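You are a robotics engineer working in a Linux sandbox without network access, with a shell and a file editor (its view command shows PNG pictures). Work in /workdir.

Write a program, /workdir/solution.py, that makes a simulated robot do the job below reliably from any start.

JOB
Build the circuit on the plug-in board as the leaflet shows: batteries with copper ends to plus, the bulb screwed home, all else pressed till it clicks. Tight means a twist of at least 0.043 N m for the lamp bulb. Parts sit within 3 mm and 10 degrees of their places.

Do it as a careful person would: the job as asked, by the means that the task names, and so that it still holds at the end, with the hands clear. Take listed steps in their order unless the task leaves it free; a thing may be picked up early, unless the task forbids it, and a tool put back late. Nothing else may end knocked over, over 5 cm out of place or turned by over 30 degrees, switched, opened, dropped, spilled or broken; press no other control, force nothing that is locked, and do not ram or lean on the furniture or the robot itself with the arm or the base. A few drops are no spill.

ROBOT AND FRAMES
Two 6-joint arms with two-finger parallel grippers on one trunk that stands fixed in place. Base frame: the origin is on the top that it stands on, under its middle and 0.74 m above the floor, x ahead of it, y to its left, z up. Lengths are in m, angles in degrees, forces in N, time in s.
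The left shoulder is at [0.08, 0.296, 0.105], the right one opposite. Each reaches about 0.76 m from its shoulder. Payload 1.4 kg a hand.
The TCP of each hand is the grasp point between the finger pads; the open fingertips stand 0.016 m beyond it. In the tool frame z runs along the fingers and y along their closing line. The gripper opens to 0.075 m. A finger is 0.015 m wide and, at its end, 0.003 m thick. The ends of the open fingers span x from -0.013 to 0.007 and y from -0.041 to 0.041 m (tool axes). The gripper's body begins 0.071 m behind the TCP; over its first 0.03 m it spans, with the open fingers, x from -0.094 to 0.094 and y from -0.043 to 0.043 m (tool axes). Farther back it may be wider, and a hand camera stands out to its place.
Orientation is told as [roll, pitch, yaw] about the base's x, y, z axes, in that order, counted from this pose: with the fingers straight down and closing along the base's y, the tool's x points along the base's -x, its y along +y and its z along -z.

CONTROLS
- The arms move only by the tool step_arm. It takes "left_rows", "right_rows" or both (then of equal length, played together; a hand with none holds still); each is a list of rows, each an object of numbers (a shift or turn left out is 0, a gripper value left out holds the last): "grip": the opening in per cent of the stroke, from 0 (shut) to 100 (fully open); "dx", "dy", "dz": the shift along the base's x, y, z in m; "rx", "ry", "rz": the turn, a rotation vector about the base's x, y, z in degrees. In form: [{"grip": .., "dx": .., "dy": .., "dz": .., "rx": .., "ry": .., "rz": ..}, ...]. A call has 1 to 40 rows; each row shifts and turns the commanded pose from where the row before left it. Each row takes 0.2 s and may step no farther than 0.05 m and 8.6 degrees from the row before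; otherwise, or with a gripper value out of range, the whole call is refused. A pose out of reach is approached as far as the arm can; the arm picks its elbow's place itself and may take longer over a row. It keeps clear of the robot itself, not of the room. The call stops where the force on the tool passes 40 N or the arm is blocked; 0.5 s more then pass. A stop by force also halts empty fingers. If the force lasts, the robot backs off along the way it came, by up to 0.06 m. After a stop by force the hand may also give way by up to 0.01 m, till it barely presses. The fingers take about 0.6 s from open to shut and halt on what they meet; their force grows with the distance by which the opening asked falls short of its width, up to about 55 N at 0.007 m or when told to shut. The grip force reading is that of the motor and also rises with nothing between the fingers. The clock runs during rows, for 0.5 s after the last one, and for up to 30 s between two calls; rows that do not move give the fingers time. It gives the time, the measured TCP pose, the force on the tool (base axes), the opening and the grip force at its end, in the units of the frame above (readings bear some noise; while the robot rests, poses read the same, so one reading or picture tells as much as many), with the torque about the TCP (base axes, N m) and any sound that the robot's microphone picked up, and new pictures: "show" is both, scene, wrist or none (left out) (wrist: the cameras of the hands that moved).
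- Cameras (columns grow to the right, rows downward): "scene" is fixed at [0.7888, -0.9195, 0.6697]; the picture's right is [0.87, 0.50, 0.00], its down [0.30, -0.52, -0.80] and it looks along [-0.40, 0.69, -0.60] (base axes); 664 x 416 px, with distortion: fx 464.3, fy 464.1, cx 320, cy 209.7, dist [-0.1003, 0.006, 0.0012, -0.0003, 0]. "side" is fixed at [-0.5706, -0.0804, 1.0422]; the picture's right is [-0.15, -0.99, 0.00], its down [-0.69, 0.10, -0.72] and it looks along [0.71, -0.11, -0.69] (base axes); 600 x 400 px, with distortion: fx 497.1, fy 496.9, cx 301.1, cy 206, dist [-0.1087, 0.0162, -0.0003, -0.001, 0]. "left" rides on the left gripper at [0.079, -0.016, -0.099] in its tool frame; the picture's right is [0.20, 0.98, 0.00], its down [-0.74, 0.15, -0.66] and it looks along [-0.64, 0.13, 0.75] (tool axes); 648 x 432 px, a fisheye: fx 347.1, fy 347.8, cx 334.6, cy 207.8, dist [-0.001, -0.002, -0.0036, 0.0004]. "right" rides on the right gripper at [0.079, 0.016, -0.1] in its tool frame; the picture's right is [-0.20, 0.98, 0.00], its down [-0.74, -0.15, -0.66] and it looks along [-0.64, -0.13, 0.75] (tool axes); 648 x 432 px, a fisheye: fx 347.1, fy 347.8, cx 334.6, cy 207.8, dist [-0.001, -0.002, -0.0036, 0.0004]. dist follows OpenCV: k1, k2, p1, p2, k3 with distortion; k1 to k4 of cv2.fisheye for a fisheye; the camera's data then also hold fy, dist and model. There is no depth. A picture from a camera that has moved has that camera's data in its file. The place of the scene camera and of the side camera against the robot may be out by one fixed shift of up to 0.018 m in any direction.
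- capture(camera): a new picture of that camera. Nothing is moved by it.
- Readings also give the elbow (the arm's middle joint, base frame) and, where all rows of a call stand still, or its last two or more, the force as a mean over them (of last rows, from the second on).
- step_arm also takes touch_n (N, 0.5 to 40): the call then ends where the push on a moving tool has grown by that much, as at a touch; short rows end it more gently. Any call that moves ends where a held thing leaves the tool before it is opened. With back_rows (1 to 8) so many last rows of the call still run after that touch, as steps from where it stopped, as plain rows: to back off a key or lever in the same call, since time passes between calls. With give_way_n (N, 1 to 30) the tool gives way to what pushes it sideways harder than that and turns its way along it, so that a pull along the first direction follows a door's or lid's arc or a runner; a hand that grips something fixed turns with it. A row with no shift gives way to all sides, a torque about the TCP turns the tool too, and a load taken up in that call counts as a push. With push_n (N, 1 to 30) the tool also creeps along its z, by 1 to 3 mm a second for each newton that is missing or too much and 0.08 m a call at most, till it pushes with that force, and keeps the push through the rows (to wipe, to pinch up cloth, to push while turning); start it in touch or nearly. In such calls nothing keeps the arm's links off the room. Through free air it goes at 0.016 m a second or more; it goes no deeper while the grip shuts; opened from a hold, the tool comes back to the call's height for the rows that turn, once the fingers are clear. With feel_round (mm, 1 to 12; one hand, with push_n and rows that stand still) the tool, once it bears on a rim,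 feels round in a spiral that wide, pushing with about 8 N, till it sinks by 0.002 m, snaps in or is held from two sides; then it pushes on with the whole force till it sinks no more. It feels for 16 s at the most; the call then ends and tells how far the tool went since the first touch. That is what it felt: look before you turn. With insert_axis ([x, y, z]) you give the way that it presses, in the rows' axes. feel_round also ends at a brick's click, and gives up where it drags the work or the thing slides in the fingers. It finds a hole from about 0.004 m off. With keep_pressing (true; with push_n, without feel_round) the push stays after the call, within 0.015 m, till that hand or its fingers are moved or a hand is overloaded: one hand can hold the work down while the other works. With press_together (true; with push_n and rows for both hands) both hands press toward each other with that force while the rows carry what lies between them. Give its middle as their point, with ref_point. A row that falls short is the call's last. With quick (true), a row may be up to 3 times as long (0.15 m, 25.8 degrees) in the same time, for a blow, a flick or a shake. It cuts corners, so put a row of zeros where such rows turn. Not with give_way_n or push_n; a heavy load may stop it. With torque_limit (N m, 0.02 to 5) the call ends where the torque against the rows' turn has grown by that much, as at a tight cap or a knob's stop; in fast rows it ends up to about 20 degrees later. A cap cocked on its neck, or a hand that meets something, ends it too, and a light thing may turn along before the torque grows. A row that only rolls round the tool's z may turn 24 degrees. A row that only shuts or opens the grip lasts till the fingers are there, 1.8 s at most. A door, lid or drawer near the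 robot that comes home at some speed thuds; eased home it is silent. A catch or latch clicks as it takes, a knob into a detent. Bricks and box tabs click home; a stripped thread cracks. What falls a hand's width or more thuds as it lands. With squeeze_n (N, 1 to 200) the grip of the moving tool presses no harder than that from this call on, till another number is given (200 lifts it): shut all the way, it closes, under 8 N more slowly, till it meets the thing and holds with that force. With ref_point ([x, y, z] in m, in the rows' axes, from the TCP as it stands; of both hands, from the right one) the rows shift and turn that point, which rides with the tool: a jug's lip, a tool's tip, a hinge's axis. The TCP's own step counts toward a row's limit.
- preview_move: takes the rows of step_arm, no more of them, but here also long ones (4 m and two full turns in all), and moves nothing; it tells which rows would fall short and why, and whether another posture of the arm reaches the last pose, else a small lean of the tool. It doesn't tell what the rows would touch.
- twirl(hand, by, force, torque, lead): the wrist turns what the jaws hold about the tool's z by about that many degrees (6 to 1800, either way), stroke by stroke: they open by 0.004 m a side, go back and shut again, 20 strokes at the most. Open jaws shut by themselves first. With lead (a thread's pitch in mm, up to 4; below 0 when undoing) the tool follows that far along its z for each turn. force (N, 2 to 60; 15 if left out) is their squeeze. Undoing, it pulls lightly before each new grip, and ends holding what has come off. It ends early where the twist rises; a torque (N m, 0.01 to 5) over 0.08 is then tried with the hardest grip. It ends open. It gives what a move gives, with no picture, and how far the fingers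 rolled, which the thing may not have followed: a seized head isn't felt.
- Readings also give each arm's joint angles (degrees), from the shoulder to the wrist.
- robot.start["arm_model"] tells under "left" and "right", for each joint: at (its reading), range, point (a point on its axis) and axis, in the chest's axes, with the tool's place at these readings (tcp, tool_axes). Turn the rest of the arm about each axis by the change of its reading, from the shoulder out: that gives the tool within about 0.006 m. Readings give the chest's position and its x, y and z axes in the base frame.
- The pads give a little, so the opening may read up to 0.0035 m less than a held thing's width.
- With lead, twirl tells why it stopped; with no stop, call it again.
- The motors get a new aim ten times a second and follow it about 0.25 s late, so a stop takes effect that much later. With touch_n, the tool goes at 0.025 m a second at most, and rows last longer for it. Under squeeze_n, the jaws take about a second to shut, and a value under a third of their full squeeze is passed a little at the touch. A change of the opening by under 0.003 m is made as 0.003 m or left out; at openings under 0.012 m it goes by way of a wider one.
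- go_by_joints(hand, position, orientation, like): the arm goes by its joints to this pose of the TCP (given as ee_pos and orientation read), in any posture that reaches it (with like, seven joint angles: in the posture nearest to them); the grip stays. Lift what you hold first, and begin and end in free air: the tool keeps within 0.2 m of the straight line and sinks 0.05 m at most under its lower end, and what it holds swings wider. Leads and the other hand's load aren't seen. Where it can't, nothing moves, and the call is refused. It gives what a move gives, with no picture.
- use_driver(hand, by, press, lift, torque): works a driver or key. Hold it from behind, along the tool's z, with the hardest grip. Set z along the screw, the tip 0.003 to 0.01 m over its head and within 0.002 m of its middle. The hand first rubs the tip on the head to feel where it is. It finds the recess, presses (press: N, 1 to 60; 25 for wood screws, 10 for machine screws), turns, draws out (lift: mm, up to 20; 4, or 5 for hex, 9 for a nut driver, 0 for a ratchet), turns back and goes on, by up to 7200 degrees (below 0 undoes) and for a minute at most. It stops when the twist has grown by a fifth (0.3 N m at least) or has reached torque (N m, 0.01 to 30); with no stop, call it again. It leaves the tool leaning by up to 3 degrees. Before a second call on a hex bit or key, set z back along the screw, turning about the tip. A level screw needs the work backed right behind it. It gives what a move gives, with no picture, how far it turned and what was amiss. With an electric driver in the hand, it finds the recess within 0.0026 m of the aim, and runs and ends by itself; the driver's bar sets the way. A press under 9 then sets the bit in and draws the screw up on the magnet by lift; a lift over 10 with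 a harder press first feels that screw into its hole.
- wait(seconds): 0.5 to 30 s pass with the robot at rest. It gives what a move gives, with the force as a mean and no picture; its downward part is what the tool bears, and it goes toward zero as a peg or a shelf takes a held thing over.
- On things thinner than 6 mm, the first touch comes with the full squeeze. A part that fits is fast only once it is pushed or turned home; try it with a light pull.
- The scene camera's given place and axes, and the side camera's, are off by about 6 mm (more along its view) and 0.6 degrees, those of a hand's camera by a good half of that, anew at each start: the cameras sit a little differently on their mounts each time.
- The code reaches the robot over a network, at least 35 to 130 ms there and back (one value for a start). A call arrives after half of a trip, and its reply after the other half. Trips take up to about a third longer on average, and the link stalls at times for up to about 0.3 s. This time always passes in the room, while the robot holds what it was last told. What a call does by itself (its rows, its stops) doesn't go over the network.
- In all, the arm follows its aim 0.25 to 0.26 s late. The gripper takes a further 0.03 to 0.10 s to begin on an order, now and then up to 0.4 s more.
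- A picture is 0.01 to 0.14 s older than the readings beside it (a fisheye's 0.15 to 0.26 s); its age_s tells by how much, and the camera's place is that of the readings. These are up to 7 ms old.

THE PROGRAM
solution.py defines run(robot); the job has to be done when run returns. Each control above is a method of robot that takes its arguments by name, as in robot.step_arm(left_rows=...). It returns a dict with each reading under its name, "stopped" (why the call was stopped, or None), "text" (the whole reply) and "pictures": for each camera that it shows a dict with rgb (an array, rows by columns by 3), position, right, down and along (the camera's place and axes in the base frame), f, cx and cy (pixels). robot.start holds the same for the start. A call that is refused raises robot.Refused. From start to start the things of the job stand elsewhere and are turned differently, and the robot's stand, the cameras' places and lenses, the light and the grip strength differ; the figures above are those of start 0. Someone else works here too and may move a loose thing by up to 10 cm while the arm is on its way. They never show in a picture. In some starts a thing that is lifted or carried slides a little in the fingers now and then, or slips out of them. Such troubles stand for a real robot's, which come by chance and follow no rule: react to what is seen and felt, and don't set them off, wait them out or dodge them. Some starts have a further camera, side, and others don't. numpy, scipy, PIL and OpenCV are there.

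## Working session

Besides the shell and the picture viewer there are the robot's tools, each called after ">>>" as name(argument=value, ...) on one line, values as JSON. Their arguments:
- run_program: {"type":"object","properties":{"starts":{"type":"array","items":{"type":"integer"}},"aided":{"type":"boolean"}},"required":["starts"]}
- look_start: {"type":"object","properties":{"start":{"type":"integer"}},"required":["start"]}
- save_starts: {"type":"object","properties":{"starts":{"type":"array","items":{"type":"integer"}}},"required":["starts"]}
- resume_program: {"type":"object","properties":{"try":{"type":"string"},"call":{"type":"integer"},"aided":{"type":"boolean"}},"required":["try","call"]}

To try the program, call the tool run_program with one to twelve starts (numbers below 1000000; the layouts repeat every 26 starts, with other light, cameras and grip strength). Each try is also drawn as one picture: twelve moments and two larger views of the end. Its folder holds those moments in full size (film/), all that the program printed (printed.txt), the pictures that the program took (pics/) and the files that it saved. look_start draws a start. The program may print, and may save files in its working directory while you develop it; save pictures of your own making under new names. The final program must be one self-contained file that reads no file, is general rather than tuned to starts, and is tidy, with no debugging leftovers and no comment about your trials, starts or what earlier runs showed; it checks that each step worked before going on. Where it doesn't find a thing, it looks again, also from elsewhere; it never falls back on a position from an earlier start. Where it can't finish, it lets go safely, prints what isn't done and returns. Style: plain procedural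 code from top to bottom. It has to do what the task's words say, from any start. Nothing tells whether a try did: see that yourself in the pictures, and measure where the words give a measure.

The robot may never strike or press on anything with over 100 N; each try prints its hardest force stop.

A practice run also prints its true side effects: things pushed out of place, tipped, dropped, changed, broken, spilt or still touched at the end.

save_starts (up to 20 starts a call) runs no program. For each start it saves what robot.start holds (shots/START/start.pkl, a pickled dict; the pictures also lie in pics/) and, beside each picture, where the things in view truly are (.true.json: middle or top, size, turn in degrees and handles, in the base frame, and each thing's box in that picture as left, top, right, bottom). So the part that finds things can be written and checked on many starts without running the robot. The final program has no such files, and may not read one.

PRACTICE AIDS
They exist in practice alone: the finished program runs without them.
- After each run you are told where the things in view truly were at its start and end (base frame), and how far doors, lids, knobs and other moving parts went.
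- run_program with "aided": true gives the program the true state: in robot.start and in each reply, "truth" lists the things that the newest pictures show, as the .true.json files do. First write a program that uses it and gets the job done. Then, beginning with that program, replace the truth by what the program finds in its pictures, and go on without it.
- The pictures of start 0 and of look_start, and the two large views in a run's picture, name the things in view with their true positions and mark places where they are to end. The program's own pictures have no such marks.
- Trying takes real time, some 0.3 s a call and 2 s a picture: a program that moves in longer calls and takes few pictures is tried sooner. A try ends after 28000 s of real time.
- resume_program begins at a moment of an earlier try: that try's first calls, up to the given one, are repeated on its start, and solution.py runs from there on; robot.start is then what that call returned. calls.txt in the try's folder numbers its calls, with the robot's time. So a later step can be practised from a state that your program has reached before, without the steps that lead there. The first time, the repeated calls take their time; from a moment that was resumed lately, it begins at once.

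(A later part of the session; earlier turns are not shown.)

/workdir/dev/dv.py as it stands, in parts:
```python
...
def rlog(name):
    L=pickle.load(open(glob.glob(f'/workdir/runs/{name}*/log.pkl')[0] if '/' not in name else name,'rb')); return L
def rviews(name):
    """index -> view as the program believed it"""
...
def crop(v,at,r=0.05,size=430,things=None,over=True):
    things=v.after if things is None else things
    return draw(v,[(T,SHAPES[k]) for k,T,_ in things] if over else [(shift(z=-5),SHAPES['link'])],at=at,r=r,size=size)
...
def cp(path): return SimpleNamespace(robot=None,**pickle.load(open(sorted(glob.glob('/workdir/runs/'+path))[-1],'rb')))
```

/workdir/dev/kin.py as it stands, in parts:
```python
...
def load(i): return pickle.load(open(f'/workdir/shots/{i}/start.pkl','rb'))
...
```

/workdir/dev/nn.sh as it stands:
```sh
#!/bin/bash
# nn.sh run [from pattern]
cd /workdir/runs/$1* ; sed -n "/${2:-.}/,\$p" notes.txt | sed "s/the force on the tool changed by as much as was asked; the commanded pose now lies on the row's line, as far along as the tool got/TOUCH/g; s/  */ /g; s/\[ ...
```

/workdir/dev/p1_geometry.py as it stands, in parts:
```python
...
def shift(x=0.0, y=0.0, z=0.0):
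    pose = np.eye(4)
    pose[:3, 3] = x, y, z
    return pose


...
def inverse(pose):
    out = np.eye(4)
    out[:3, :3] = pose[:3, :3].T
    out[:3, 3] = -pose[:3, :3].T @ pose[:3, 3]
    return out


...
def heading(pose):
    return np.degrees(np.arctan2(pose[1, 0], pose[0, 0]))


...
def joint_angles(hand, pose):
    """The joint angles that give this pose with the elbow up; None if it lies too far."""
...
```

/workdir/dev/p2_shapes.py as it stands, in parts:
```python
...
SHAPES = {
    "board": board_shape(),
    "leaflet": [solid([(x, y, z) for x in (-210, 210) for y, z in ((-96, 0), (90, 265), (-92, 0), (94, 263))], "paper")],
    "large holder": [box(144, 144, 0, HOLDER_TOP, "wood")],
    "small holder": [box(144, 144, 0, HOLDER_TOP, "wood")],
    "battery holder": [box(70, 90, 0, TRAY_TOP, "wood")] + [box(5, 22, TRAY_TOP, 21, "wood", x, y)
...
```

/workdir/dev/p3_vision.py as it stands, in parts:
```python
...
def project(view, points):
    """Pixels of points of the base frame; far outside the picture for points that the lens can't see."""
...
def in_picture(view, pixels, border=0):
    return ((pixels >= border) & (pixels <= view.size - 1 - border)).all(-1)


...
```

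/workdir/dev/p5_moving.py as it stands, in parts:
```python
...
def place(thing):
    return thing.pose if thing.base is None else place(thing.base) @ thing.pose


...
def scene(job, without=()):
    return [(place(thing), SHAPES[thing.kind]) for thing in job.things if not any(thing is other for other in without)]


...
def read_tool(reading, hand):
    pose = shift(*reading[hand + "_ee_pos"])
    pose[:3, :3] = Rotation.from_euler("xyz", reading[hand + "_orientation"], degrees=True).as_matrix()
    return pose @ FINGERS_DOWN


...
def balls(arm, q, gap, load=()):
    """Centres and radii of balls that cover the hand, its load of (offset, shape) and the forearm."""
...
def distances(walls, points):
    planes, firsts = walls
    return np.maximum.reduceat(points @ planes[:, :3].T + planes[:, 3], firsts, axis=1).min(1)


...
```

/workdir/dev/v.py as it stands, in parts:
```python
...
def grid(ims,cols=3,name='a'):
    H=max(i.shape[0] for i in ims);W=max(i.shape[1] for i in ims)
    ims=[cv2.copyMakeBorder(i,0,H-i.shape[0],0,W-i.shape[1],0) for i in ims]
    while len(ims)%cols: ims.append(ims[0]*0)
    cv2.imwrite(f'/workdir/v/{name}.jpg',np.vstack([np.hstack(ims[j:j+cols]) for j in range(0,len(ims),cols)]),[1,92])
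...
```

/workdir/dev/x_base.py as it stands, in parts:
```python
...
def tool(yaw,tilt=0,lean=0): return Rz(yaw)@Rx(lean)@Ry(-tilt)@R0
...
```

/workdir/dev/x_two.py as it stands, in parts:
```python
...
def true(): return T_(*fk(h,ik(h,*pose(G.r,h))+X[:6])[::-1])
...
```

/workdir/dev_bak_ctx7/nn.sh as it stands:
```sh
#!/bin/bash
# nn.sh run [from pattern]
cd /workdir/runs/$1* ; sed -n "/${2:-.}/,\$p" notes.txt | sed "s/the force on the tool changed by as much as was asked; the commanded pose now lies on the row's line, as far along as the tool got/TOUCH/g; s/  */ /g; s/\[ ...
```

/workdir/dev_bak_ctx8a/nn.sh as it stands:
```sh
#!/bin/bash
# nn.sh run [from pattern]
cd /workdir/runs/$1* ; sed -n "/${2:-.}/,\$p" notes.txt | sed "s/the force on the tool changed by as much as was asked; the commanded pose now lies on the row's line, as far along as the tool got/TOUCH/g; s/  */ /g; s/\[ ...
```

```bash
cd /workdir/dev; cat /tmp/t44.out | cut -c1-150; ./nn.sh 026_start213 "checkpoint step0" 170 | head -90
```

```text
 0 swi 0/0 lam 95/96 lin 95/96 lin 88/89 mot 88/88 buz 89/89 lin 0/0 bul 64/64 pro 0/0 5 194s
 1 swi 0/0 lam 96/96 lin 95/96 lin 89/89 mot 88/89 buz 89/89 lin 0/0 bul 64/64 pro 0/0 5 197s
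 2 swi 0/0 lam 96/96 lin 95/96 lin 89/89 mot 88/89 buz 89/89 lin 89/89 bul 64/64 pro 1/1 5 202s
 3 swi 0/0 lam 96/96 lin 95/96 lin 89/89 mot 88/89 buz 89/89 lin 0/0 bul 64/64 pro 0/0 5 164s
 4 swi 0/0 lam 95/96 lin 95/96 lin 88/89 mot 88/89 buz 89/90 lin 91/91 bul 64/64 pro 0/0 5 165s
 5 swi 0/0 lam 95/95 lin 95/95 lin 88/88 mot 88/88 buz 88/88 lin 88/88 bul 64/64 pro 1/1 5 193s
 6 swi 0/0 lam 95/96 lin 95/95 lin 89/89 mot 88/89 buz 89/89 lin 90/90 bul 64/64 pro 0/0 5 177s
 7 swi 0/0 lam 95/96 lin 95/96 lin 88/89 mot 90/90 buz 88/89 lin 0/0 bul 64/64 pro 0/0 5 146s
 8 swi 0/0 lam 96/96 lin 95/96 lin 89/89 mot 90/91 buz 89/90 lin 104/105 bul 64/64 pro 0/0 5 166s
 9 swi 0/0 lam 95/96 lin 95/96 lin 88/89 mot 88/88 buz 88/89 lin 88/88 bul 64/64 pro 0/0 5 202s
10 swi 0/0 lam 95/96 lin 95/96 lin 89/89 mot 88/89 buz 89/89 lin 0/0 bul 64/64 pro 0/0 5 159s
11 swi 0/0 lam 95/96 lin 95/96 lin 88/89 mot 88/88 buz 88/89 lin 88/89 bul 64/64 pro 1/1 5 202s
12 swi 0/0 lam 95/96 lin 95/96 lin 89/89 mot 88/89 buz 89/89 lin 90/91 bul 64/64 pro 0/0 5 181s
13 swi 0/0 lam 95/95 lin 95/96 lin 0/0 mot 88/89 buz 0/0 lin 89/89 bul 64/64 pro 0/0 5 147s
14 swi 0/0 lam 0/0 lin 0/0 lin 0/0 mot 0/0 buz 0/0 lin 0/0 bul 65/65 pro 0/0 5 146s
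15 swi 0/0 lam 95/96 lin 95/96 lin 89/89 mot 90/91 buz 89/90 lin 0/0 bul 64/64 pro 0/0 5 144s
16 swi 0/0 lam 97/98 lin 97/98 lin 90/91 mot 90/91 buz 91/92 lin 90/92 bul 64/65 pro 0/0 5 159s
20 t40 checkpoint step0
23 t49 detect battery holder fixed [725.87 -436.57 0. ] -27.51 share 0.87 53 col 0.94
23 t49 detect battery holder fixed None
25 t53 follow battery holder [-1.62 0.49 0.26 -0.22 -0.09 -0.37] 0.82 187 0.74 z 0.26
25 t53 learn battery holder [724.65 -435.38 0.26] -27.88 share 0.82 187 col 0.74 [0. 0.28 0.11 -0.82 1.09 -0.6 ]
25 t53 plan_grip battery slant 48.42 skew -14.0 cost 120.67 w 13.5 way [-31.07 13.32 30. ]
25 t53 plan_grip battery slant 53.99 skew 0.0 cost 90.77 w 13.5 way [-40.72 -6.75 30. ]
28 t61 follow battery holder [0.65 1.68 -0.46 -0.23 -0.24 0.06] 0.77 348 0.84 z -0.33
28 t61 refit_part battery [-0.57 0.29 0.94 -0.03 -0.06 0.4 ] 0.67 90 0.91
30 t63 detect battery holder wrist None
30 t63 follow battery holder [0.44 2.44 -0.1 -0.63 -0.01 0.08] 0.63 332 0.76 z -0.45
30 t63 refit_part battery [-0.99 0.34 0.25 -0.02 -0.03 0.09] 0.51 105 0.84
33 t68 take battery gap 12.8 miss [-0.92 0. -0.06 0. -0.04 -0. ]
36 t74 follow board [-0.61 0.68 -0.03 0.2 -0.02 -0.03] 0.71 1373 0.8 z -0.07
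36 t74 refit_part battery F [0.88 0.25 0.35 0. -0.01 0. ] 0.56 59 0.38
38 t75 follow board [1.18 -0.62 -0.08 -0.07 -0.03 -0.12] 0.71 1518 0.82 z -0.15
38 t75 refit_part battery F [0.84 0.22 0.27 -0. -0.01 -0. ] 0.53 59 0.36
41 t79 move insert z 51.25 sl 40.13 n 2 F [-0.3 0.9 0.2] T [-0.07 -0.02 -0.06]
41 t79 insert battery slant 40.13 [0.1 0.39 7.19 0.4 0.03 -0.07] F [-0.3 0.9 0.2]
45 t83 follow board [-1.57 0.33 0.09 0.03 -0.06 0.27] 0.71 1613 0.78 z -0.06
45 t83 refit_part battery [0.36 0.29 -1.62 -0.09 -0.08 -1.59] 0.56 94 0.84
45 t83 advance False
45 t83 plan_grip battery slant 0.33 skew 0.0 cost 5.31 w 13.5 way [-0.15 0.09 30. ]
48 t90 follow board [1.97 -0.89 0.1 0.1 0.39 -0.32] 0.86 1145 0.79 z 0.05
48 t90 refit_part battery [-0.21 -0.06 -0.32 -0.02 -0.01 0.65] 0.38 99 0.85
50 t92 follow board [-0.42 -0.4 -0.25 0.02 -0.05 0.06] 0.83 1255 0.83 z -0.2
50 t92 refit_part battery [0.19 0.16 -0.12 0. 0. 0.66] 0.43 115 0.81
52 t95 take battery gap 12.8 miss [0.14 0. -1.32 0. -0.32 0. ]
53 t95 ! play<move<w<press_home {'heard': 'snap'}
53 t96 move press_home z 42.43 sl 0.75 n 1 F [-1.7 0. 11.7] T [0.03 -0.01 -0.01]
54 t98 press_home battery True [-0.46 0.1 -1.17] turn [-0. 0. 0.1] F [-0.9 0.5 0.1]
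57 t101 follow board [0.33 -0.02 0.46 -0.09 -0.02 0.04] 0.84 1231 0.78 z 0.26
57 t101 refit_part battery [-0.91 -0.27 2.32 0.01 0.04 0.29] 0.59 94 0.92
57 t101 advance True
57 t101 install battery DONE
57 t101 checkpoint step1
57 t101 plan_grip battery slant 46.12 skew -14.0 cost 118.49 w 13.5 way [-29.97 8.65 30. ]
60 t110 follow battery holder [2.02 -1.89 -1.63 0.57 -0.08 -0.15] 0.78 252 0.82 z -2.04
60 t110 refit_part battery [-0.6 0.09 0.52 -0.04 -0.06 0.31] 0.61 90 0.87
62 t112 detect battery holder wrist None
62 t112 follow battery holder [2.44 -0.18 0.77 0.86 1.72 0.43] 0.61 314 0.66 z -1.25
62 t112 refit_part battery [-2.83 2.36 -0.47 -0.08 -0.15 -0.3 ] 0.31 108 0.65
62 t112 move Trouble: a place is out of reach
62 t112 take Trouble: a place is out of reach
62 t112 advance Trouble: a place is out of reach
62 t112 plan_grip battery slant 48.97 skew -14.0 cost 124.16 w 13.5 way [-32.83 10.52 30. ]
65 t117 follow battery holder [-0.76 3.23 1.01 0.01 0.12 0.2 ] 0.7 270 0.73 z -0.2
65 t117 refit_part battery [-1.65 0.68 -1.57 -0.03 -0.05 -1.22] 0.48 62 0.58
67 t119 follow battery holder [-0.41 -0.52 -0.39 -0.08 0.13 0.16] 0.65 301 0.8 z -0.58
67 t119 refit_part battery [-1.15 1.95 0.96 -0.07 -0.13 1.36] 0.45 84 0.8
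70 t123 take battery gap 12.8 miss [-2.23 -0. -0.56 -0. -0.44 0. ]
73 t129 detect board wrist None
73 t129 follow board [-1.18 0.86 -0.1 -0.06 -0.27 0.09] 0.61 1792 0.79 z 0.16
73 t129 refit_part battery F [-0.14 -0.44 -0.14 0. -0. 0. ] 0.1 41 0.7
73 t129 insert Trouble: the battery has slid in the fingers
73 t129 advance Trouble: the battery has slid in the fingers
75 t132 detect board wrist None
75 t132 follow board [-0.07 -0.66 0.2 -0.23 -0.04 0.21] 0.57 1724 0.75 z 0.36
75 t132 refit_part battery F [0.07 -0.24 0.1 -0. -0. -0. ] 0.87 30 0.92
77 t135 detect board wrist None
77 t135 follow board [0.2 0.16 -0.23 0.02 0.13 -0.04] 0.49 1650 0.68 z 0.13
77 t135 refit_part battery F [0.06 -0.12 0.09 -0. -0. -0. ] 0.9 29 0.91
80 t140 move insert z 47.41 sl 54.45 n 2 F [0.5 -0.2 1.4] T [0.01 0. 0. ]
80 t140 insert battery slant 54.45 [-0.03 -0.98 4.64 -0.28 -0.1 -0.2 ] F [0.5 -0.2 1.4]
84 t144 detect board wrist None
84 t144 follow board [1.11 -1.12 0.55 -0.06 -0.03 -0.35] 0.54 1725 0.69 z 0.68
84 t144 refit_part battery [-0.01 0.03 0.14 0. 0.01 0.01] 0.2 79 0.4
84 t144 advance Trouble: the battery isn't where it was
86 t150 patches battery wrist 3 [413. -58. 22.] [594. 10. 0.] [607. -16. 0.]
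88 t151 patches battery wrist 2 [413. -58. 22.] [604. 13. 0.]
88 t151 refit_part battery [0.08 0.31 3.85 -0.04 -0.03 0.2 ] 0.29 82 0.86
88 t151 identify battery True [421.38 -62.1 28.92] tilt 8.62 None
88 t151 plan_grip battery slant 2.78 skew 0.0 cost 10.18 w 13.5 way [-1.24 0.77 30. ]
91 t156 refit_part battery [2.02 1.52 -0.08 0.02 0.09 2.04] 0.03 90 0.08
91 t156 take Trouble: the battery isn't where it was
91 t156 advance Trouble: the battery isn't where it was
93 t159 patches battery wrist 2 [413. -58. 22.] [606. -16. 0.]
95 t161 patches battery wrist 3 [412. -58. 22.] [605. 15. 0.] [782. -174. 0.]
95 t161 refit_part battery [0.16 0.13 3.81 -0.01 -0.01 0.06] 0.26 82 0.82
95 t161 identify battery True [421.29 -61.37 28.32] tilt 5.49 None
95 t161 plan_grip battery slant 0.57 skew 0.0 cost 6.91 w 13.5 way [-0.04 0.3 30. ]
98 t166 refit_part battery [1.4 1.16 -0.07 0.02 0.02 0.89] 0.02 89 0.09
98 t166 take Trouble: the battery isn't where it was
98 t166 advance Trouble: the battery isn't where it was
100 t169 patches battery wrist 2 [413. -57. 22.] [605. -16. 0.]
102 t170 patches battery wrist 3 [412. -58. 22.] [606. 13. 0.] [805. -196. 0.]
102 t170 refit_part battery [0.12 0.1 3.61 -0.04 -0.03 0.27] 0.25 75 0.82
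102 t170 identify battery True [421.86 -61.32 27.79] tilt 6.58 None
102 t170 plan_grip battery slant 1.61 skew 0.0 cost 8.0 w 13.5 way [-0.36 0.76 30. ]
105 t175 refit_part battery [1.44 0.68 -0.02 0.03 0. -0.09] 0.06 98 0.07
```

```bash
cd /workdir/dev; cat v.py | head -30; python - <<'E'
from dv import *
V=rviews('026_start213')
ims=[]
for i in (62,67,73,77,84,88):
    v=V[i]; at=(v.tool@shift(z=.007))[:3,3] if i in (73,77) else np.array([.41,-.064,.035]) if i>80 else np.array([.715,-.446,.02])
    ims.append(crop(v,at,0.055,400))
grid(ims,3)
E
```

```text
import cv2,numpy as np,pickle,glob
def bgr(p): return np.ascontiguousarray(p['rgb'][:,:,::-1])
def grid(ims,cols=3,name='a'):
    H=max(i.shape[0] for i in ims);W=max(i.shape[1] for i in ims)
    ims=[cv2.copyMakeBorder(i,0,H-i.shape[0],0,W-i.shape[1],0) for i in ims]
    while len(ims)%cols: ims.append(ims[0]*0)
    cv2.imwrite(f'/workdir/v/{name}.jpg',np.vstack([np.hstack(ims[j:j+cols]) for j in range(0,len(ims),cols)]),[1,92])
def lab(im,t):
    im=im.copy(); cv2.putText(im,str(t),(4,16),0,.55,(0,0,0),3); cv2.putText(im,str(t),(4,16),0,.55,(255,255,255),1); return im
def up(im,f): return cv2.resize(im,None,fx=f,fy=f,interpolation=cv2.INTER_CUBIC)
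def log(n): return pickle.load(open(glob.glob(f'/workdir/runs/{n:03d}_*/log.pkl')[0],'rb'))
def pics(L): return [(t,c,p) for n,t,k,r in L for c,p in r.get('pictures',{}).items()]
```

View /workdir/v/a.jpg

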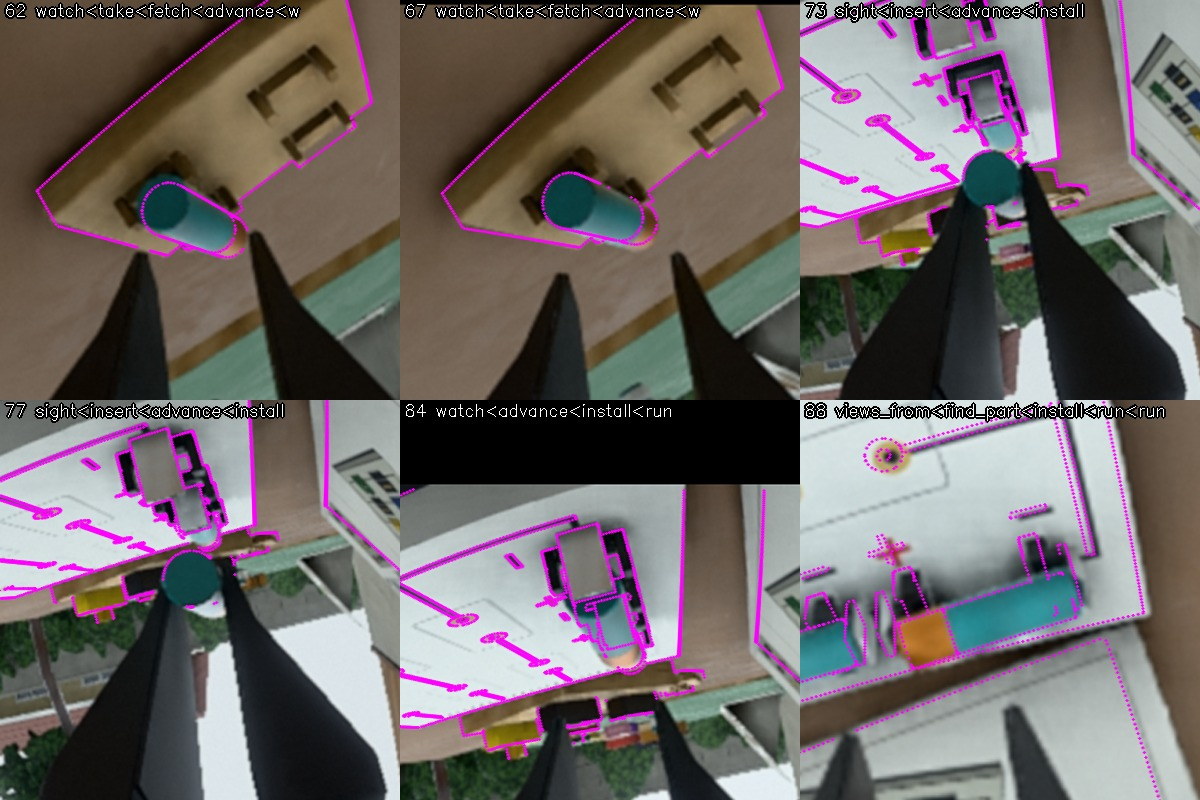

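```bash
cd /workdir/dev; ./nn.sh 026_start232 "checkpoint step0" 150 | grep -v "follow board\|detect board" | head -95
```

```text
31 t61 checkpoint step0
34 t64 detect battery holder fixed [722.86 -478.3 0.01] -21.82 share 0.93 57 col 0.93
34 t64 detect battery holder fixed None
36 t68 follow battery holder [4.23 2.33 1.44 -0.12 -0.08 0.56] 0.82 185 0.78 z 1.44
36 t68 learn battery holder [727.65 -477.7 1.44] -21.26 share 0.82 185 col 0.78 [0. 0.07 0.37 -3.42 -0.69 -1.3 ]
36 t68 plan_grip battery slant 60.41 skew -14.0 cost 154.61 w 13.5 way [-20.54 -29.06 30. ]
36 t68 plan_grip battery slant 53.99 skew -14.0 cost 126.6 w 13.5 way [-14.46 -20.46 30. ]
39 t77 follow battery holder [-1.63 -14.02 5.61 -0.1 0.37 -1.1 ] 0.67 450 0.77 z 6.03
39 t77 take Trouble: the battery holder has moved
39 t77 advance Trouble: the battery holder has moved
39 t77 plan_grip battery slant 54.15 skew -7.0 cost 112.65 w 13.5 way [-41.51 -0.32 30. ]
39 t77 plan_grip battery slant 54.16 skew -14.0 cost 121.62 w 13.5 way [-12.37 -16.67 30. ]
42 t84 follow battery holder [-1.14 10.75 -4.04 0.22 -0.89 0.99] 0.73 318 0.65 z 1.95
42 t84 refit_part battery [-0.44 0.24 0.6 -0.02 -0.05 0.34] 0.56 94 0.66
44 t86 follow battery holder [0.56 2.96 -2.77 -0.02 0.21 0.19] 0.66 368 0.78 z -0.82
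44 t86 refit_part battery [-0.5 0.4 0.2 0. 0.01 0.44] 0.49 110 0.74
48 t91 take Trouble: the battery couldn't be gripped
48 t91 advance Trouble: the battery couldn't be gripped
51 t95 detect battery holder fixed [724.81 -473.14 0.01] -21.48 share 0.91 56 col 0.92
51 t95 detect battery holder fixed None
53 t99 follow battery holder [1.76 3.15 0.79 0. -0.15 1.01] 0.81 149 0.77 z 0.79
53 t99 learn battery holder [727.6 -470.85 0.79] -20.47 share 0.81 149 col 0.77 [0. 0.05 0.37 -3.42 -0.69 -1.3 ]
53 t99 plan_grip battery slant 50.88 skew 14.0 cost 151.99 w 13.5 way [-35.8 8.92 30. ]
53 t99 plan_grip battery slant 57.31 skew -14.0 cost 125.76 w 13.5 way [-16.94 -24.79 30. ]
56 t108 detect battery holder wrist [723.99 -482.78 3.83] -20.59 share 0.6 458 col 0.87
56 t108 follow battery holder [0.88 -12.43 3.36 0.31 1.09 -0.12] 0.6 458 0.86 z 3.84
56 t108 take Trouble: the battery holder has moved
56 t108 advance Trouble: the battery holder has moved
56 t108 plan_grip battery slant 59.34 skew -7.0 cost 118.78 w 13.5 way [-49.99 -7.81 30. ]
56 t108 plan_grip battery slant 53.76 skew -14.0 cost 121.21 w 13.5 way [-12.16 -17.18 30. ]
59 t117 follow battery holder [1.31 8.76 -1.94 -0.19 0.66 0.64] 0.68 235 0.78 z 1.92
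59 t117 refit_part battery [-2.82 1.59 -2.09 -0.02 -0.06 0.05] 0.57 44 0.65
61 t119 detect battery holder wrist None
61 t119 follow battery holder [0.12 2.87 -2.58 -0. 0.23 0.11] 0.64 346 0.82 z -0.65
61 t119 refit_part battery [0.09 -0.04 -0.08 0. -0. 0.36] 0.51 107 0.53
65 t125 take Trouble: the battery couldn't be gripped
65 t125 advance Trouble: the battery couldn't be gripped
68 t129 detect battery holder fixed [710.57 -469.83 0. ] -33.23 share 0.87 54 col 0.93
68 t129 detect battery holder fixed None
70 t133 follow battery holder [1.92 3.49 -0.65 -0.03 -0.15 -1.8 ] 0.72 184 0.74 z -0.65
70 t133 learn battery holder [714.09 -467.96 -0.65] -35.02 share 0.72 184 col 0.74 [0. 0.06 0.37 -3.42 -0.69 -1.3 ]
70 t133 plan_grip battery slant 64.46 skew 0.0 cost 102.87 w 13.5 way [-50.07 -20.59 25.87]
70 t133 plan_grip battery slant 51.25 skew 0.0 cost 81.67 w 13.5 way [-37.38 0.49 30. ]
73 t141 follow battery holder [2.06 -4.39 -0.44 0.18 1.03 -0.1 ] 0.68 367 0.7 z -0.97
73 t141 refit_part battery [-2.1 2.08 -0.47 -0.07 -0.09 0.7 ] 0.71 78 0.65
75 t143 follow battery holder [0.38 -0.16 -0.38 0.09 0.42 0.04] 0.73 333 0.71 z -1.36
75 t143 refit_part battery [-1.33 0.34 0.55 -0.02 -0.03 -0.95] 0.59 58 0.66
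78 t147 take battery gap 12.9 miss [-4.72 -0. -0.78 -0. -0.91 -0. ]
81 t151 refit_part battery F [-0.09 -0.91 -0.12 -0. 0. -0. ] 0.21 78 0.38
81 t151 insert Trouble: the battery has slid in the fingers
81 t151 advance Trouble: the battery has slid in the fingers
83 t153 refit_part battery F [0.04 0.06 -0.02 -0.01 0.01 -0.01] 0.85 62 0.86
85 t154 refit_part battery F [0.08 0.08 -0.07 -0. 0.01 -0. ] 0.58 62 0.86
88 t158 move insert z 46.95 sl 37.97 n 2 F [2.6 2.7 4.3] T [0.07 0.02 -0.03]
88 t158 insert battery slant 37.97 [-1.16 0.46 7.35 0.35 0.1 0.13] F [2.6 2.7 4.3]
92 t162 refit_part battery [-0.04 0.01 -2.1 0.04 0.02 0.31] 0.42 103 0.79
92 t162 advance False
92 t162 plan_grip battery slant 0.28 skew 0.0 cost 4.22 w 13.5 way [-0.13 -0.06 30. ]
95 t165 refit_part battery [0.12 0.08 -1.4 -0.01 0. -0.37] 0.59 100 0.98
97 t167 refit_part battery [-0.25 -0.23 0.04 -0.01 -0.01 0.69] 0.76 116 0.97
99 t170 take battery gap 13.3 miss [-0.3 0. 0.23 0. 0.19 0. ]
100 t170 ! play<move<w<press_home {'heard': 'snap'}
100 t171 move press_home z 41.12 sl 0.14 n 1 F [1.5 1. 14.8] T [-0.12 -0.1 0. ]
101 t172 press_home battery True [-0.33 -0.64 -1.76] turn [0.14 -0.04 0.01] F [1.7 1.1 0.6]
104 t175 refit_part battery [0.12 0.23 -1.78 -0.07 -0.04 -0.12] 0.61 96 0.99
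104 t175 advance True
104 t175 install battery DONE
104 t175 checkpoint step1
104 t175 plan_grip battery slant 53.96 skew 0.0 cost 95.79 w 13.5 way [-40.32 -8.66 30. ]
107 t183 follow battery holder [0.1 7.61 -0.99 0.14 -0.14 0.65] 0.71 228 0.88 z -2.32
107 t183 refit_part battery [-3.8 -0.75 3.05 -0.12 -0.18 -1.46] 0.82 93 0.93
109 t184 detect battery holder wrist [714.73 -465.41 -0.94] -33.63 share 0.63 302 col 0.83
109 t184 follow battery holder [1.24 0.89 -0.36 -0.06 -0.46 -0.19] 0.65 294 0.87 z -2.7
109 t184 refit_part battery [-1.92 0.67 1.14 -0.09 -0.13 0.26] 0.61 115 0.92
112 t188 take battery gap 12.6 miss [-4.13 -0. -0.52 -0. -0.55 -0. ]
115 t195 refit_part battery F [-2.15 0.06 -1.16 0. 0.03 0. ] 0.53 53 0.69
117 t196 refit_part battery F [-2.08 -0.08 -1.08 0. 0.03 0. ] 0.47 55 0.66
120 t200 move insert z 49.78 sl 35.84 n 2 F [2.5 2.6 1.6] T [0.04 0.04 -0.01]
120 t200 insert battery slant 35.84 [0.56 -0.13 5.39 -0.1 0.07 -0. ] F [2.5 2.6 1.6]
124 t204 refit_part battery [0.11 0.01 0.79 -0.03 -0.01 -0.14] 0.25 102 0.92
124 t204 advance False
124 t204 plan_grip battery slant 0.12 skew 0.0 cost 4.31 w 13.5 way [-0.06 -0.02 30. ]
127 t212 refit_part battery [0.09 0.12 0.48 -0.01 -0.01 0.58] 0.51 108 0.88
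129 t214 refit_part battery [0.14 0.14 -0.08 0.01 -0. 0.33] 0.52 119 0.83
131 t216 take battery gap 12.9 miss [1.34 -0. -0.33 0. -0.01 0. ]
132 t216 ! play<move<w<press_home {'heard': 'snap'}
132 t217 move press_home z 43.74 sl 0.9 n 1 F [0.3 0.9 15.7] T [0.12 -0.01 0.03]
133 t218 press_home battery True [-0.45 0.5 -0.37] turn [0.35 0.18 0.02] F [0. 1.6 1.5]
136 t221 refit_part battery [0.01 0.18 2.41 0.01 0. -0.75] 0.51 112 0.92
136 t221 advance True
136 t221 install battery DONE
136 t221 checkpoint step2
138 t226 follow large holder [-2.23 -0.73 -1.15 0.13 0.03 -3.05] 0.69 530 0.56 z -1.15
138 t226 learn large holder [564.53 -364.21 -1.15] -44.06 share 0.69 530 col 0.56 [0. 0.03 0.46 -3.42 -0.69 -1.29]
138 t226 plan_grip switch slant 19.99 skew 0.0 cost 32.24 w 22.0 way [-7.89 7.54 30. ]
```

```bash
cd /workdir/dev; ./nn.sh 026_start232 "checkpoint step2" 150 | head -32; python - <<'E'
from dv import *
L=rlog('026_start232')
for i in list(range(42,48))+list(range(59,65)):
    n,st,kw,r,sn=L[i]
    if n=='step_arm': print(i+1,st[5:30],np.round(r['right_ee_pos'],3),np.round(np.delete(r['right_joint angles'],2),0),r['right_finger_gap'],r['right_force'])
V=rviews('026_start232')
ims=[]
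for i in (39,44,61):
    v=V[i]; ims.append(crop(v,np.array([.72,-.475,.02]),0.07,400))
for i in (138,141,143):
    if i in V: v=V[i]; ims.append(crop(v,np.array([.56,-.40,.03]),0.10,400))
grid(ims,3)
E
```

```text
136 t221 checkpoint step2
138 t226 follow large holder [-2.23 -0.73 -1.15 0.13 0.03 -3.05] 0.69 530 0.56 z -1.15
138 t226 learn large holder [564.53 -364.21 -1.15] -44.06 share 0.69 530 col 0.56 [0. 0.03 0.46 -3.42 -0.69 -1.29]
138 t226 plan_grip switch slant 19.99 skew 0.0 cost 32.24 w 22.0 way [-7.89 7.54 30. ]
141 t229 detect large holder wrist None
141 t229 follow large holder [-1.14 -1.91 2.66 -0.73 0.73 -0.49] 0.51 633 0.63 z 1.78
141 t229 refit_part switch [0.01 -0.01 0.01 0. 0. -0. ] 0.0 182 0.0
141 t229 take Trouble: the switch isn't where it was
141 t229 advance Trouble: the switch isn't where it was
143 t231 patches switch wrist 1 [472. -476. 0.]
145 t232 patches switch wrist 1 [473. -473. -0.]
145 t232 identify switch True [454.57 -467.85 13.29] tilt 96.15 None
145 t232 plan_grip switch slant 3.85 skew 0.0 cost 36.88 w 50.0 way [-1.98 0.42 30. ]
148 t248 refit_part switch [0.01 -1.44 0.05 0.27 -0.72 0.75] 0.77 199 0.72
150 t250 refit_part switch [-1.51 0.3 0.55 -0.53 -3.12 0.31] 0.68 233 0.67
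152 t252 take switch gap 49.3 miss [0.99 -0. 0.87 -0. -0.18 0. ]
158 t266 set_down switch [110.53 -119.46 14.26]
158 t266 advance False
160 t269 patches switch wrist 1 [123. -119. 0.]
163 t272 patches switch fixed 2 [127. -132. 0.] [754. 267. 0.]
163 t272 patches switch fixed 1 [130. -137. 0.]
165 t275 patches switch wrist 1 [124. -117. 0.]
167 t277 patches switch wrist 2 [125. -118. -0.] [701. 90. 0.]
169 t279 patches switch wrist 2 [131. -105. 0.] [692. 91. 0.]
171 t281 patches switch wrist 0
173 t284 patches switch wrist 2 [642. 18. 0.] [2364. 93. 0.]
175 t287 patches switch wrist 0
177 t290 patches switch wrist 1 [618. 33. 0.]
179 t293 patches switch wrist 1 [696. 108. 0.]
181 t295 patches switch wrist 0
183 t298 patches switch wrist 2 [603. 62. 0.] [789. -114. 0.]
185 t302 patches switch wrist 0
43 move<w<take<w<fetch<advan [ 0.667 -0.494  0.052] [-25.  56.  54.  22.  70.  30.] 0.0238 [-10.2, 4.4, -1.1]
45 move<w<take<w<fetch<advan [ 0.702 -0.5    0.038] [-24.  69.  34.  27.  70.  30.] 0.0238 [-7.7, 2.3, 0.2]
46 move<w<slide<take<w<fetch [ 0.701 -0.499  0.037] [-24.  69.  32.  28.  70.  31.] 0.0238 [-2.1, -1.1, 1.7]
47 open_to<let_go<take<w<fet [ 0.702 -0.499  0.037] [-24.  69.  32.  28.  70.  31.] 0.0238 [-2.1, -1.0, 2.5]
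48 move<w<let_go<take<w<fetc [ 0.65  -0.487  0.045] [-25.  52.  61.  19.  69.  28.] 0.0238 [2.4, -1.1, 0.1]
60 move<w<take<w<fetch<advan [ 0.664 -0.498  0.05 ] [-28.  58.  54.  18.  60.  36.] 0.0238 [-2.3, 0.5, -0.4]
62 move<w<take<w<fetch<advan [ 0.704 -0.496  0.034] [-26.  74.  27.  27.  61.  36.] 0.0238 [-5.3, 2.0, 0.4]
63 move<w<slide<take<w<fetch [ 0.706 -0.494  0.033] [-26.  73.  30.  25.  61.  36.] 0.0238 [7.5, -4.6, 2.4]
64 open_to<let_go<take<w<fet [ 0.706 -0.494  0.032] [-26.  73.  30.  25.  61.  36.] 0.0238 [1.6, -2.3, 1.5]
65 move<w<let_go<take<w<fetc [ 0.64  -0.494  0.043] [-29.  54.  62.  17.  59.  34.] 0.0238 [8.2, -4.3, -0.5]
```

View /workdir/v/a.jpg

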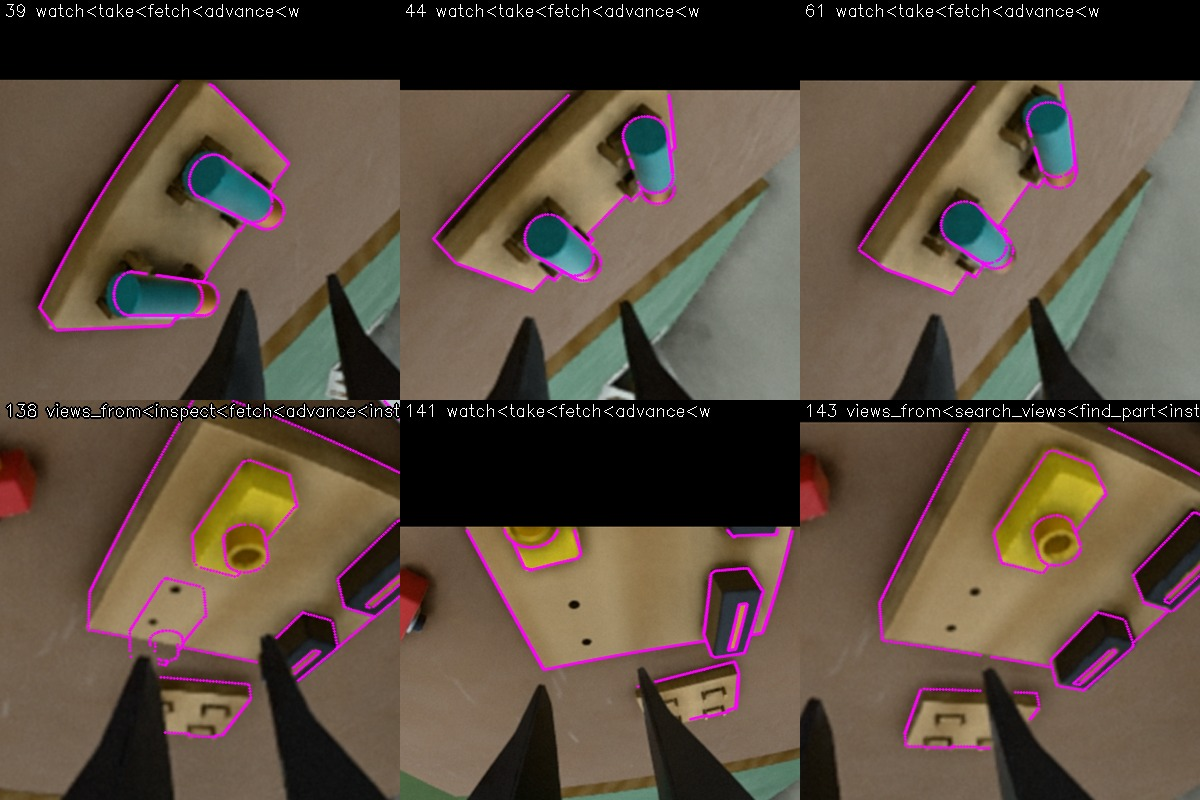

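```bash
cd /workdir/dev; python - <<'E'
from dv import *
V=rviews('026_start232'); L=rlog('026_start232')
ims=[]
for i in V:
    v=V[i]
    if 30<i<137 and (v.cam=='scene' or v.cam=='right' and in_picture(v,project(v,np.array([.53,-.43,.03])),0) and 'inspect' in L[i-1][1]):
        ims.append(crop(v,np.array([.54,-.42,.03]),0.14,300,over=False))
grid(ims,4); print(len(ims))
job=cp('026_start232/cp_step0.pkl'); arm=job.arms['right']; 
for t in job.things: print(t.kind,place(t)[:3,3]*1e3,round(heading(place(t))))
for i in range(36,112):
    n,st,kw,r,sn=L[i]
    if n=='step_arm' and r['right_ee_pos'][0]>.55:
        q=joint_angles('right',read_tool(r,'right')); arm.errors=sn['errors']['right']; h,f,e=balls(arm,q,r['right_finger_gap'])
        sw=[t for t in job.things if t.kind=='switch'][0]; pl=[p.planes@inverse(place(sw)) for p in SHAPES['switch']]; w=np.vstack(pl),np.cumsum([0]+[len(x) for x in pl[:-1]])
        d=distances(w,h[:,:3])-h[:,3]; print(i+1,st[5:28],np.round(r['right_ee_pos'],3),r['right_force'],'d %.1f'%(d.min()*1e3),d.argmin(),len(h))
E
```

```text
6
board [ 382.732  -209.7884    0.3276] -62
leaflet [621.8639  -2.5041   0.    ] -45
large holder [ 566.6944 -365.1275    0.    ] -41
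lamp [ 510.2623 -369.0546   26.    ] -41
switch [ 570.6215 -421.5595   26.    ] -41
link [ 562.7672 -308.6954   26.    ] -41
link [ 623.1264 -361.2003   26.    ] -41
small holder [254.453   -3.9368   0.    ] -43
motor [229.0201  20.1083  26.    ] -43
link [248.9708 -60.6814  26.    ] -43
buzzer [310.801    4.7176  26.    ] -43
battery holder [ 722.8176 -478.183     0.    ] -21
battery [ 715.1375 -497.7282   23.    ] -21
battery [ 731.2291 -456.7763   23.    ] -21
bulb holder [98.6647 99.1379  0.    ] -42
bulb [74.4083 72.5365 12.    ] -42
propeller [110.7928 112.4385  12.    ] -42
38 move<w<travel<take<w<fe [ 0.699 -0.478  0.069] [-6.6, 3.7, -1.1] d 23.8 92 94
40 open_to<take<w<fetch<ad [ 0.699 -0.478  0.069] [-4.0, 0.7, 0.3] d 24.1 92 94
41 move<w<travel<take<w<fe [ 0.639 -0.503  0.065] [3.2, -2.3, 0.0] d 31.5 93 94
43 move<w<take<w<fetch<adv [ 0.667 -0.494  0.052] [-10.2, 4.4, -1.1] d 15.5 92 94
45 move<w<take<w<fetch<adv [ 0.702 -0.5    0.038] [-7.7, 2.3, 0.2] d 1.7 92 94
46 move<w<slide<take<w<fet [ 0.701 -0.499  0.037] [-2.1, -1.1, 1.7] d 0.7 92 94
47 open_to<let_go<take<w<f [ 0.702 -0.499  0.037] [-2.1, -1.0, 2.5] d 0.7 92 94
48 move<w<let_go<take<w<fe [ 0.65  -0.487  0.045] [2.4, -1.1, 0.1] d 10.7 93 94
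55 move<w<travel<take<w<fe [ 0.702 -0.477  0.068] [0.1, -0.6, 0.3] d 21.1 92 94
57 open_to<take<w<fetch<ad [ 0.702 -0.477  0.067] [1.0, -0.2, 0.0] d 20.8 92 94
58 move<w<travel<take<w<fe [ 0.632 -0.506  0.068] [-3.6, 2.2, -0.8] d 35.6 93 94
60 move<w<take<w<fetch<adv [ 0.664 -0.498  0.05 ] [-2.3, 0.5, -0.4] d 17.6 93 94
62 move<w<take<w<fetch<adv [ 0.704 -0.496  0.034] [-5.3, 2.0, 0.4] d 2.3 92 94
63 move<w<slide<take<w<fet [ 0.706 -0.494  0.033] [7.5, -4.6, 2.4] d 0.3 92 94
64 open_to<let_go<take<w<f [ 0.706 -0.494  0.032] [1.6, -2.3, 1.5] d 0.1 92 94
65 move<w<let_go<take<w<fe [ 0.64  -0.494  0.043] [8.2, -4.3, -0.5] d 22.6 93 94
72 move<w<travel<take<w<fe [ 0.659 -0.439  0.069] [0.4, -0.2, 0.9] d 25.2 92 94
74 move<w<take<w<fetch<adv [ 0.68  -0.447  0.043] [-11.0, 4.3, -0.9] d 4.3 92 94
76 move<w<take<w<fetch<adv [ 0.707 -0.454  0.033] [-3.8, 0.6, 0.2] d 8.1 92 94
77 move<w<slide<take<w<fet [ 0.708 -0.453  0.031] [1.9, -2.3, 3.1] d 9.7 92 94
78 take<w<fetch<advance<w< [ 0.707 -0.452  0.029] [-1.1, -0.2, 1.3] d 8.7 92 94
79 move<w<lift<fetch<advan [ 0.702 -0.45   0.051] [-1.6, 0.3, -0.1] d 12.1 92 94
106 move<w<travel<take<w<fe [ 0.626 -0.495  0.069] [-2.3, 0.6, -0.2] d 47.2 91 94
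108 move<w<take<w<fetch<adv [ 0.654 -0.484  0.046] [-2.6, 1.3, 0.3] d 18.2 92 94
110 move<w<take<w<fetch<adv [ 0.681 -0.482  0.029] [-4.1, 1.3, 0.2] d 0.4 92 94
111 move<w<slide<take<w<fet [ 0.683 -0.482  0.029] [-2.7, 0.9, 0.3] d 0.3 92 94
112 take<w<fetch<advance<w< [ 0.683 -0.482  0.029] [-2.9, 0.2, 0.4] d 0.3 92 94
```

View /workdir/v/a.jpg

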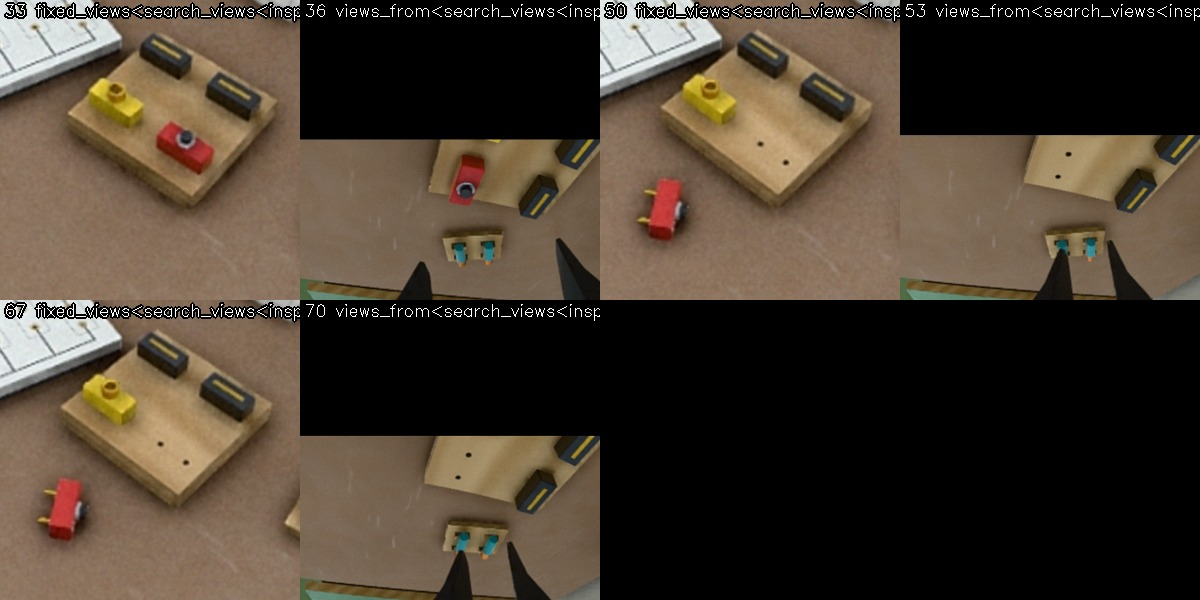

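```bash
cd /workdir/dev; cat > ../solution.py <<'E'
import pickle, cv2, numpy as np
def run(robot):
    L = pickle.load(open('/workdir/runs/026_start232/log.pkl', 'rb'))
    def sw(r):
        return [(t['name'], np.round(t.get('middle', t.get('top')), 3).tolist()) for t in r.get('truth', []) if 'switch' in t['name'] or 'large' in t['name']]
    for i in range(36, 49):
        n, st, kw, r, sn = L[i]
        if n == 'step_arm':
            robot.step_arm(**kw)
            r = robot.capture(camera='scene'); cv2.imwrite('s%d.png' % (i + 1), r['pictures']['scene']['rgb'][:, :, ::-1])
            print(i + 1, sw(r))
E
python - <<'E'
import json,glob
print(json.load(open(glob.glob('/workdir/shots/0/pics/*scene.true.json')[0])).__repr__()[:400])
E
```

```text
{'time_s': 0.0, 'things': [{'name': 'circuit board', 'centre': [0.374, -0.196, 0.02], 'size': [0.24, 0.19, 0.04], 'yaw': -59.0, 'tilt': 0, 'foot_top_z': [0.0, 0.04], 'box': [280, 179, 371, 253]}, {'name': 'battery', 'centre': [0.623, -0.493, 0.023], 'size': [0.048, 0.014, 0.014], 'yaw': -63.0, 'tilt': 9, 'foot_top_z': [0.015, 0.031], 'box': [363, 336, 373, 366]}, {'name': 'battery', 'centre': [0.6
```

>>> resume_program(try="026_start232", call=36, aided=true)

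```text
start 232: the program crashed; ended at 70 s after 2 calls; force stops 0; side effects: none; picture: runs/027_start232/film.png
truly, at the start (base frame, m): circuit board middle [0.369, -0.211, 0.02], turned -62.0 degrees; battery middle [0.703, -0.499, 0.023], turned -21.0 degrees; battery middle [0.719, -0.458, 0.023], turned -21.0 degrees; switch block middle [0.559, -0.423, 0.035], turned -41.0 degrees; link block middle [0.236, -0.06, 0.03], turned -43.0 degrees; lamp block middle [0.498, -0.37, 0.036], turned -41.0 degrees; motor block middle [0.216, 0.021, 0.048], turned -43.0 degrees; link block middle [0.551, -0.31, 0.03], turned -41.0 degrees; link block middle [0.611, -0.362, 0.03], turned -41.0 degrees; buzzer block middle [0.297, 0.005, 0.035], turned -43.0 degrees; lamp bulb middle [0.062, 0.082, 0.03], turned -43.0 degrees; toy propeller middle [0.103, 0.118, 0.023], turned -43.0 degrees; small block holder middle [0.241, -0.003, 0.013], turned -43.0 degrees; leaflet middle [0.616, -0.013, 0.133], turned -45.0 degrees; bulb holder middle [0.087, 0.108, 0.011], turned -43.0 degrees; large block holder middle [0.555, -0.366, 0.013], turned -41.0 degrees
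truly, at the end (base frame, m): circuit board middle [0.369, -0.211, 0.02], turned -62.0 degrees; battery middle [0.703, -0.499, 0.023], turned -21.0 degrees; battery middle [0.719, -0.458, 0.023], turned -21.0 degrees; switch block middle [0.559, -0.423, 0.035], turned -41.0 degrees; link block middle [0.236, -0.06, 0.03], turned -43.0 degrees; lamp block middle [0.498, -0.37, 0.036], turned -41.0 degrees; motor block middle [0.216, 0.021, 0.048], turned -43.0 degrees; link block middle [0.551, -0.31, 0.03], turned -41.0 degrees; link block middle [0.611, -0.362, 0.03], turned -41.0 degrees; buzzer block middle [0.297, 0.005, 0.035], turned -43.0 degrees; lamp bulb middle [0.062, 0.082, 0.03], turned -43.0 degrees; toy propeller middle [0.103, 0.118, 0.023], turned -43.0 degrees; large block holder middle [0.555, -0.366, 0.013], turned -41.0 degrees; battery holder middle [0.711, -0.48, 0.011], turned -21.0 degrees; leaflet middle [0.616, -0.013, 0.133], turned -45.0 degrees
Traceback (most recent call last):
  File "solution.py", line 11, in run
    print(i + 1, sw(r))
                 ~~^^^
  File "solution.py", line 5, in sw
    return [(t['name'], np.round(t.get('middle', t.get('top')), 3).tolist()) for t in r.get('truth', []) if 'switch' in t['name'] or 'large' in t['name']]
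                        ~~~~~~~~^^^^^^^^^^^^^^^^^^^^^^^^^^^^^^^^^^
TypeError: unsupported operand type(s) for *: 'NoneType' and 'float'
```

```bash
cd /workdir/dev; sed -i "s/np.round(t.get('middle', t.get('top')), 3).tolist()/t['centre'], t.get('yaw'), t.get('tilt')/" ../solution.py; head -3 ../runs/026_start232/calls.txt; sed -n 35,39p ../runs/026_start232/calls.txt | cut -c1-100
```

```text
1 3.0 s step_arm
2 6.1 s step_arm
3 6.2 s capture
35 68.3 s step_arm
36 68.3 s capture
37 74.2 s step_arm
38 76.6 s step_arm
39 76.6 s capture
```

>>> resume_program(try="026_start232", call=36, aided=true)

```text
start 232: the program ran to its end; ended at 86 s after 20 calls; force stops 0; side effects: none; picture: runs/028_start232/film.png
truly, at the start (base frame, m): circuit board middle [0.369, -0.211, 0.02], turned -62.0 degrees; battery middle [0.703, -0.499, 0.023], turned -21.0 degrees; battery middle [0.719, -0.458, 0.023], turned -21.0 degrees; switch block middle [0.559, -0.423, 0.035], turned -41.0 degrees; link block middle [0.236, -0.06, 0.03], turned -43.0 degrees; lamp block middle [0.498, -0.37, 0.036], turned -41.0 degrees; motor block middle [0.216, 0.021, 0.048], turned -43.0 degrees; link block middle [0.551, -0.31, 0.03], turned -41.0 degrees; link block middle [0.611, -0.362, 0.03], turned -41.0 degrees; buzzer block middle [0.297, 0.005, 0.035], turned -43.0 degrees; lamp bulb middle [0.062, 0.082, 0.03], turned -43.0 degrees; toy propeller middle [0.103, 0.118, 0.023], turned -43.0 degrees; small block holder middle [0.241, -0.003, 0.013], turned -43.0 degrees; leaflet middle [0.616, -0.013, 0.133], turned -45.0 degrees; bulb holder middle [0.087, 0.108, 0.011], turned -43.0 degrees; large block holder middle [0.555, -0.366, 0.013], turned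 -41.0 degrees
truly, at the end (base frame, m): circuit board middle [0.369, -0.211, 0.02], turned -62.0 degrees; battery middle [0.699, -0.491, 0.023], turned -21.0 degrees; battery middle [0.721, -0.453, 0.023], turned -21.0 degrees; switch block middle [0.549, -0.421, 0.035], turned -44.0 degrees; link block middle [0.236, -0.06, 0.03], turned -43.0 degrees; lamp block middle [0.493, -0.366, 0.036], turned -44.0 degrees; motor block middle [0.216, 0.021, 0.048], turned -43.0 degrees; link block middle [0.548, -0.309, 0.03], turned -44.0 degrees; link block middle [0.606, -0.363, 0.03], turned -43.0 degrees; buzzer block middle [0.297, 0.005, 0.035], turned -43.0 degrees; lamp bulb middle [0.062, 0.082, 0.03], turned -43.0 degrees; toy propeller middle [0.103, 0.118, 0.023], turned -43.0 degrees
37 [('switch block', [0.559, -0.423, 0.035], -41.0, 0), ('large block holder', [0.555, -0.366, 0.013], -41.0, 0)]
38 [('switch block', [0.559, -0.423, 0.035], -41.0, 0), ('large block holder', [0.555, -0.366, 0.013], -41.0, 0)]
40 [('switch block', [0.559, -0.423, 0.035], -41.0, 0), ('large block holder', [0.555, -0.366, 0.013], -41.0, 0)]
41 [('switch block', [0.559, -0.423, 0.035], -41.0, 0), ('large block holder', [0.555, -0.366, 0.013], -41.0, 0)]
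43 [('switch block', [0.559, -0.423, 0.035], -41.0, 0), ('large block holder', [0.555, -0.366, 0.013], -41.0, 0)]
45 [('switch block', [0.56, -0.422, 0.035], -41.0, 2), ('large block holder', [0.555, -0.366, 0.013], -41.0, 0)]
46 [('switch block', [0.56, -0.42, 0.036], -40.0, 11), ('large block holder', [0.555, -0.366, 0.013], -41.0, 0)]
47 [('switch block', [0.56, -0.42, 0.036], -40.0, 11), ('large block holder', [0.555, -0.366, 0.013], -41.0, 0)]
48 [('switch block', [0.549, -0.421, 0.035], -44.0, 0), ('large block holder', [0.549, -0.365, 0.013], -44.0, 0)]
49 [('switch block', [0.549, -0.421, 0.035], -44.0, 0)]
```

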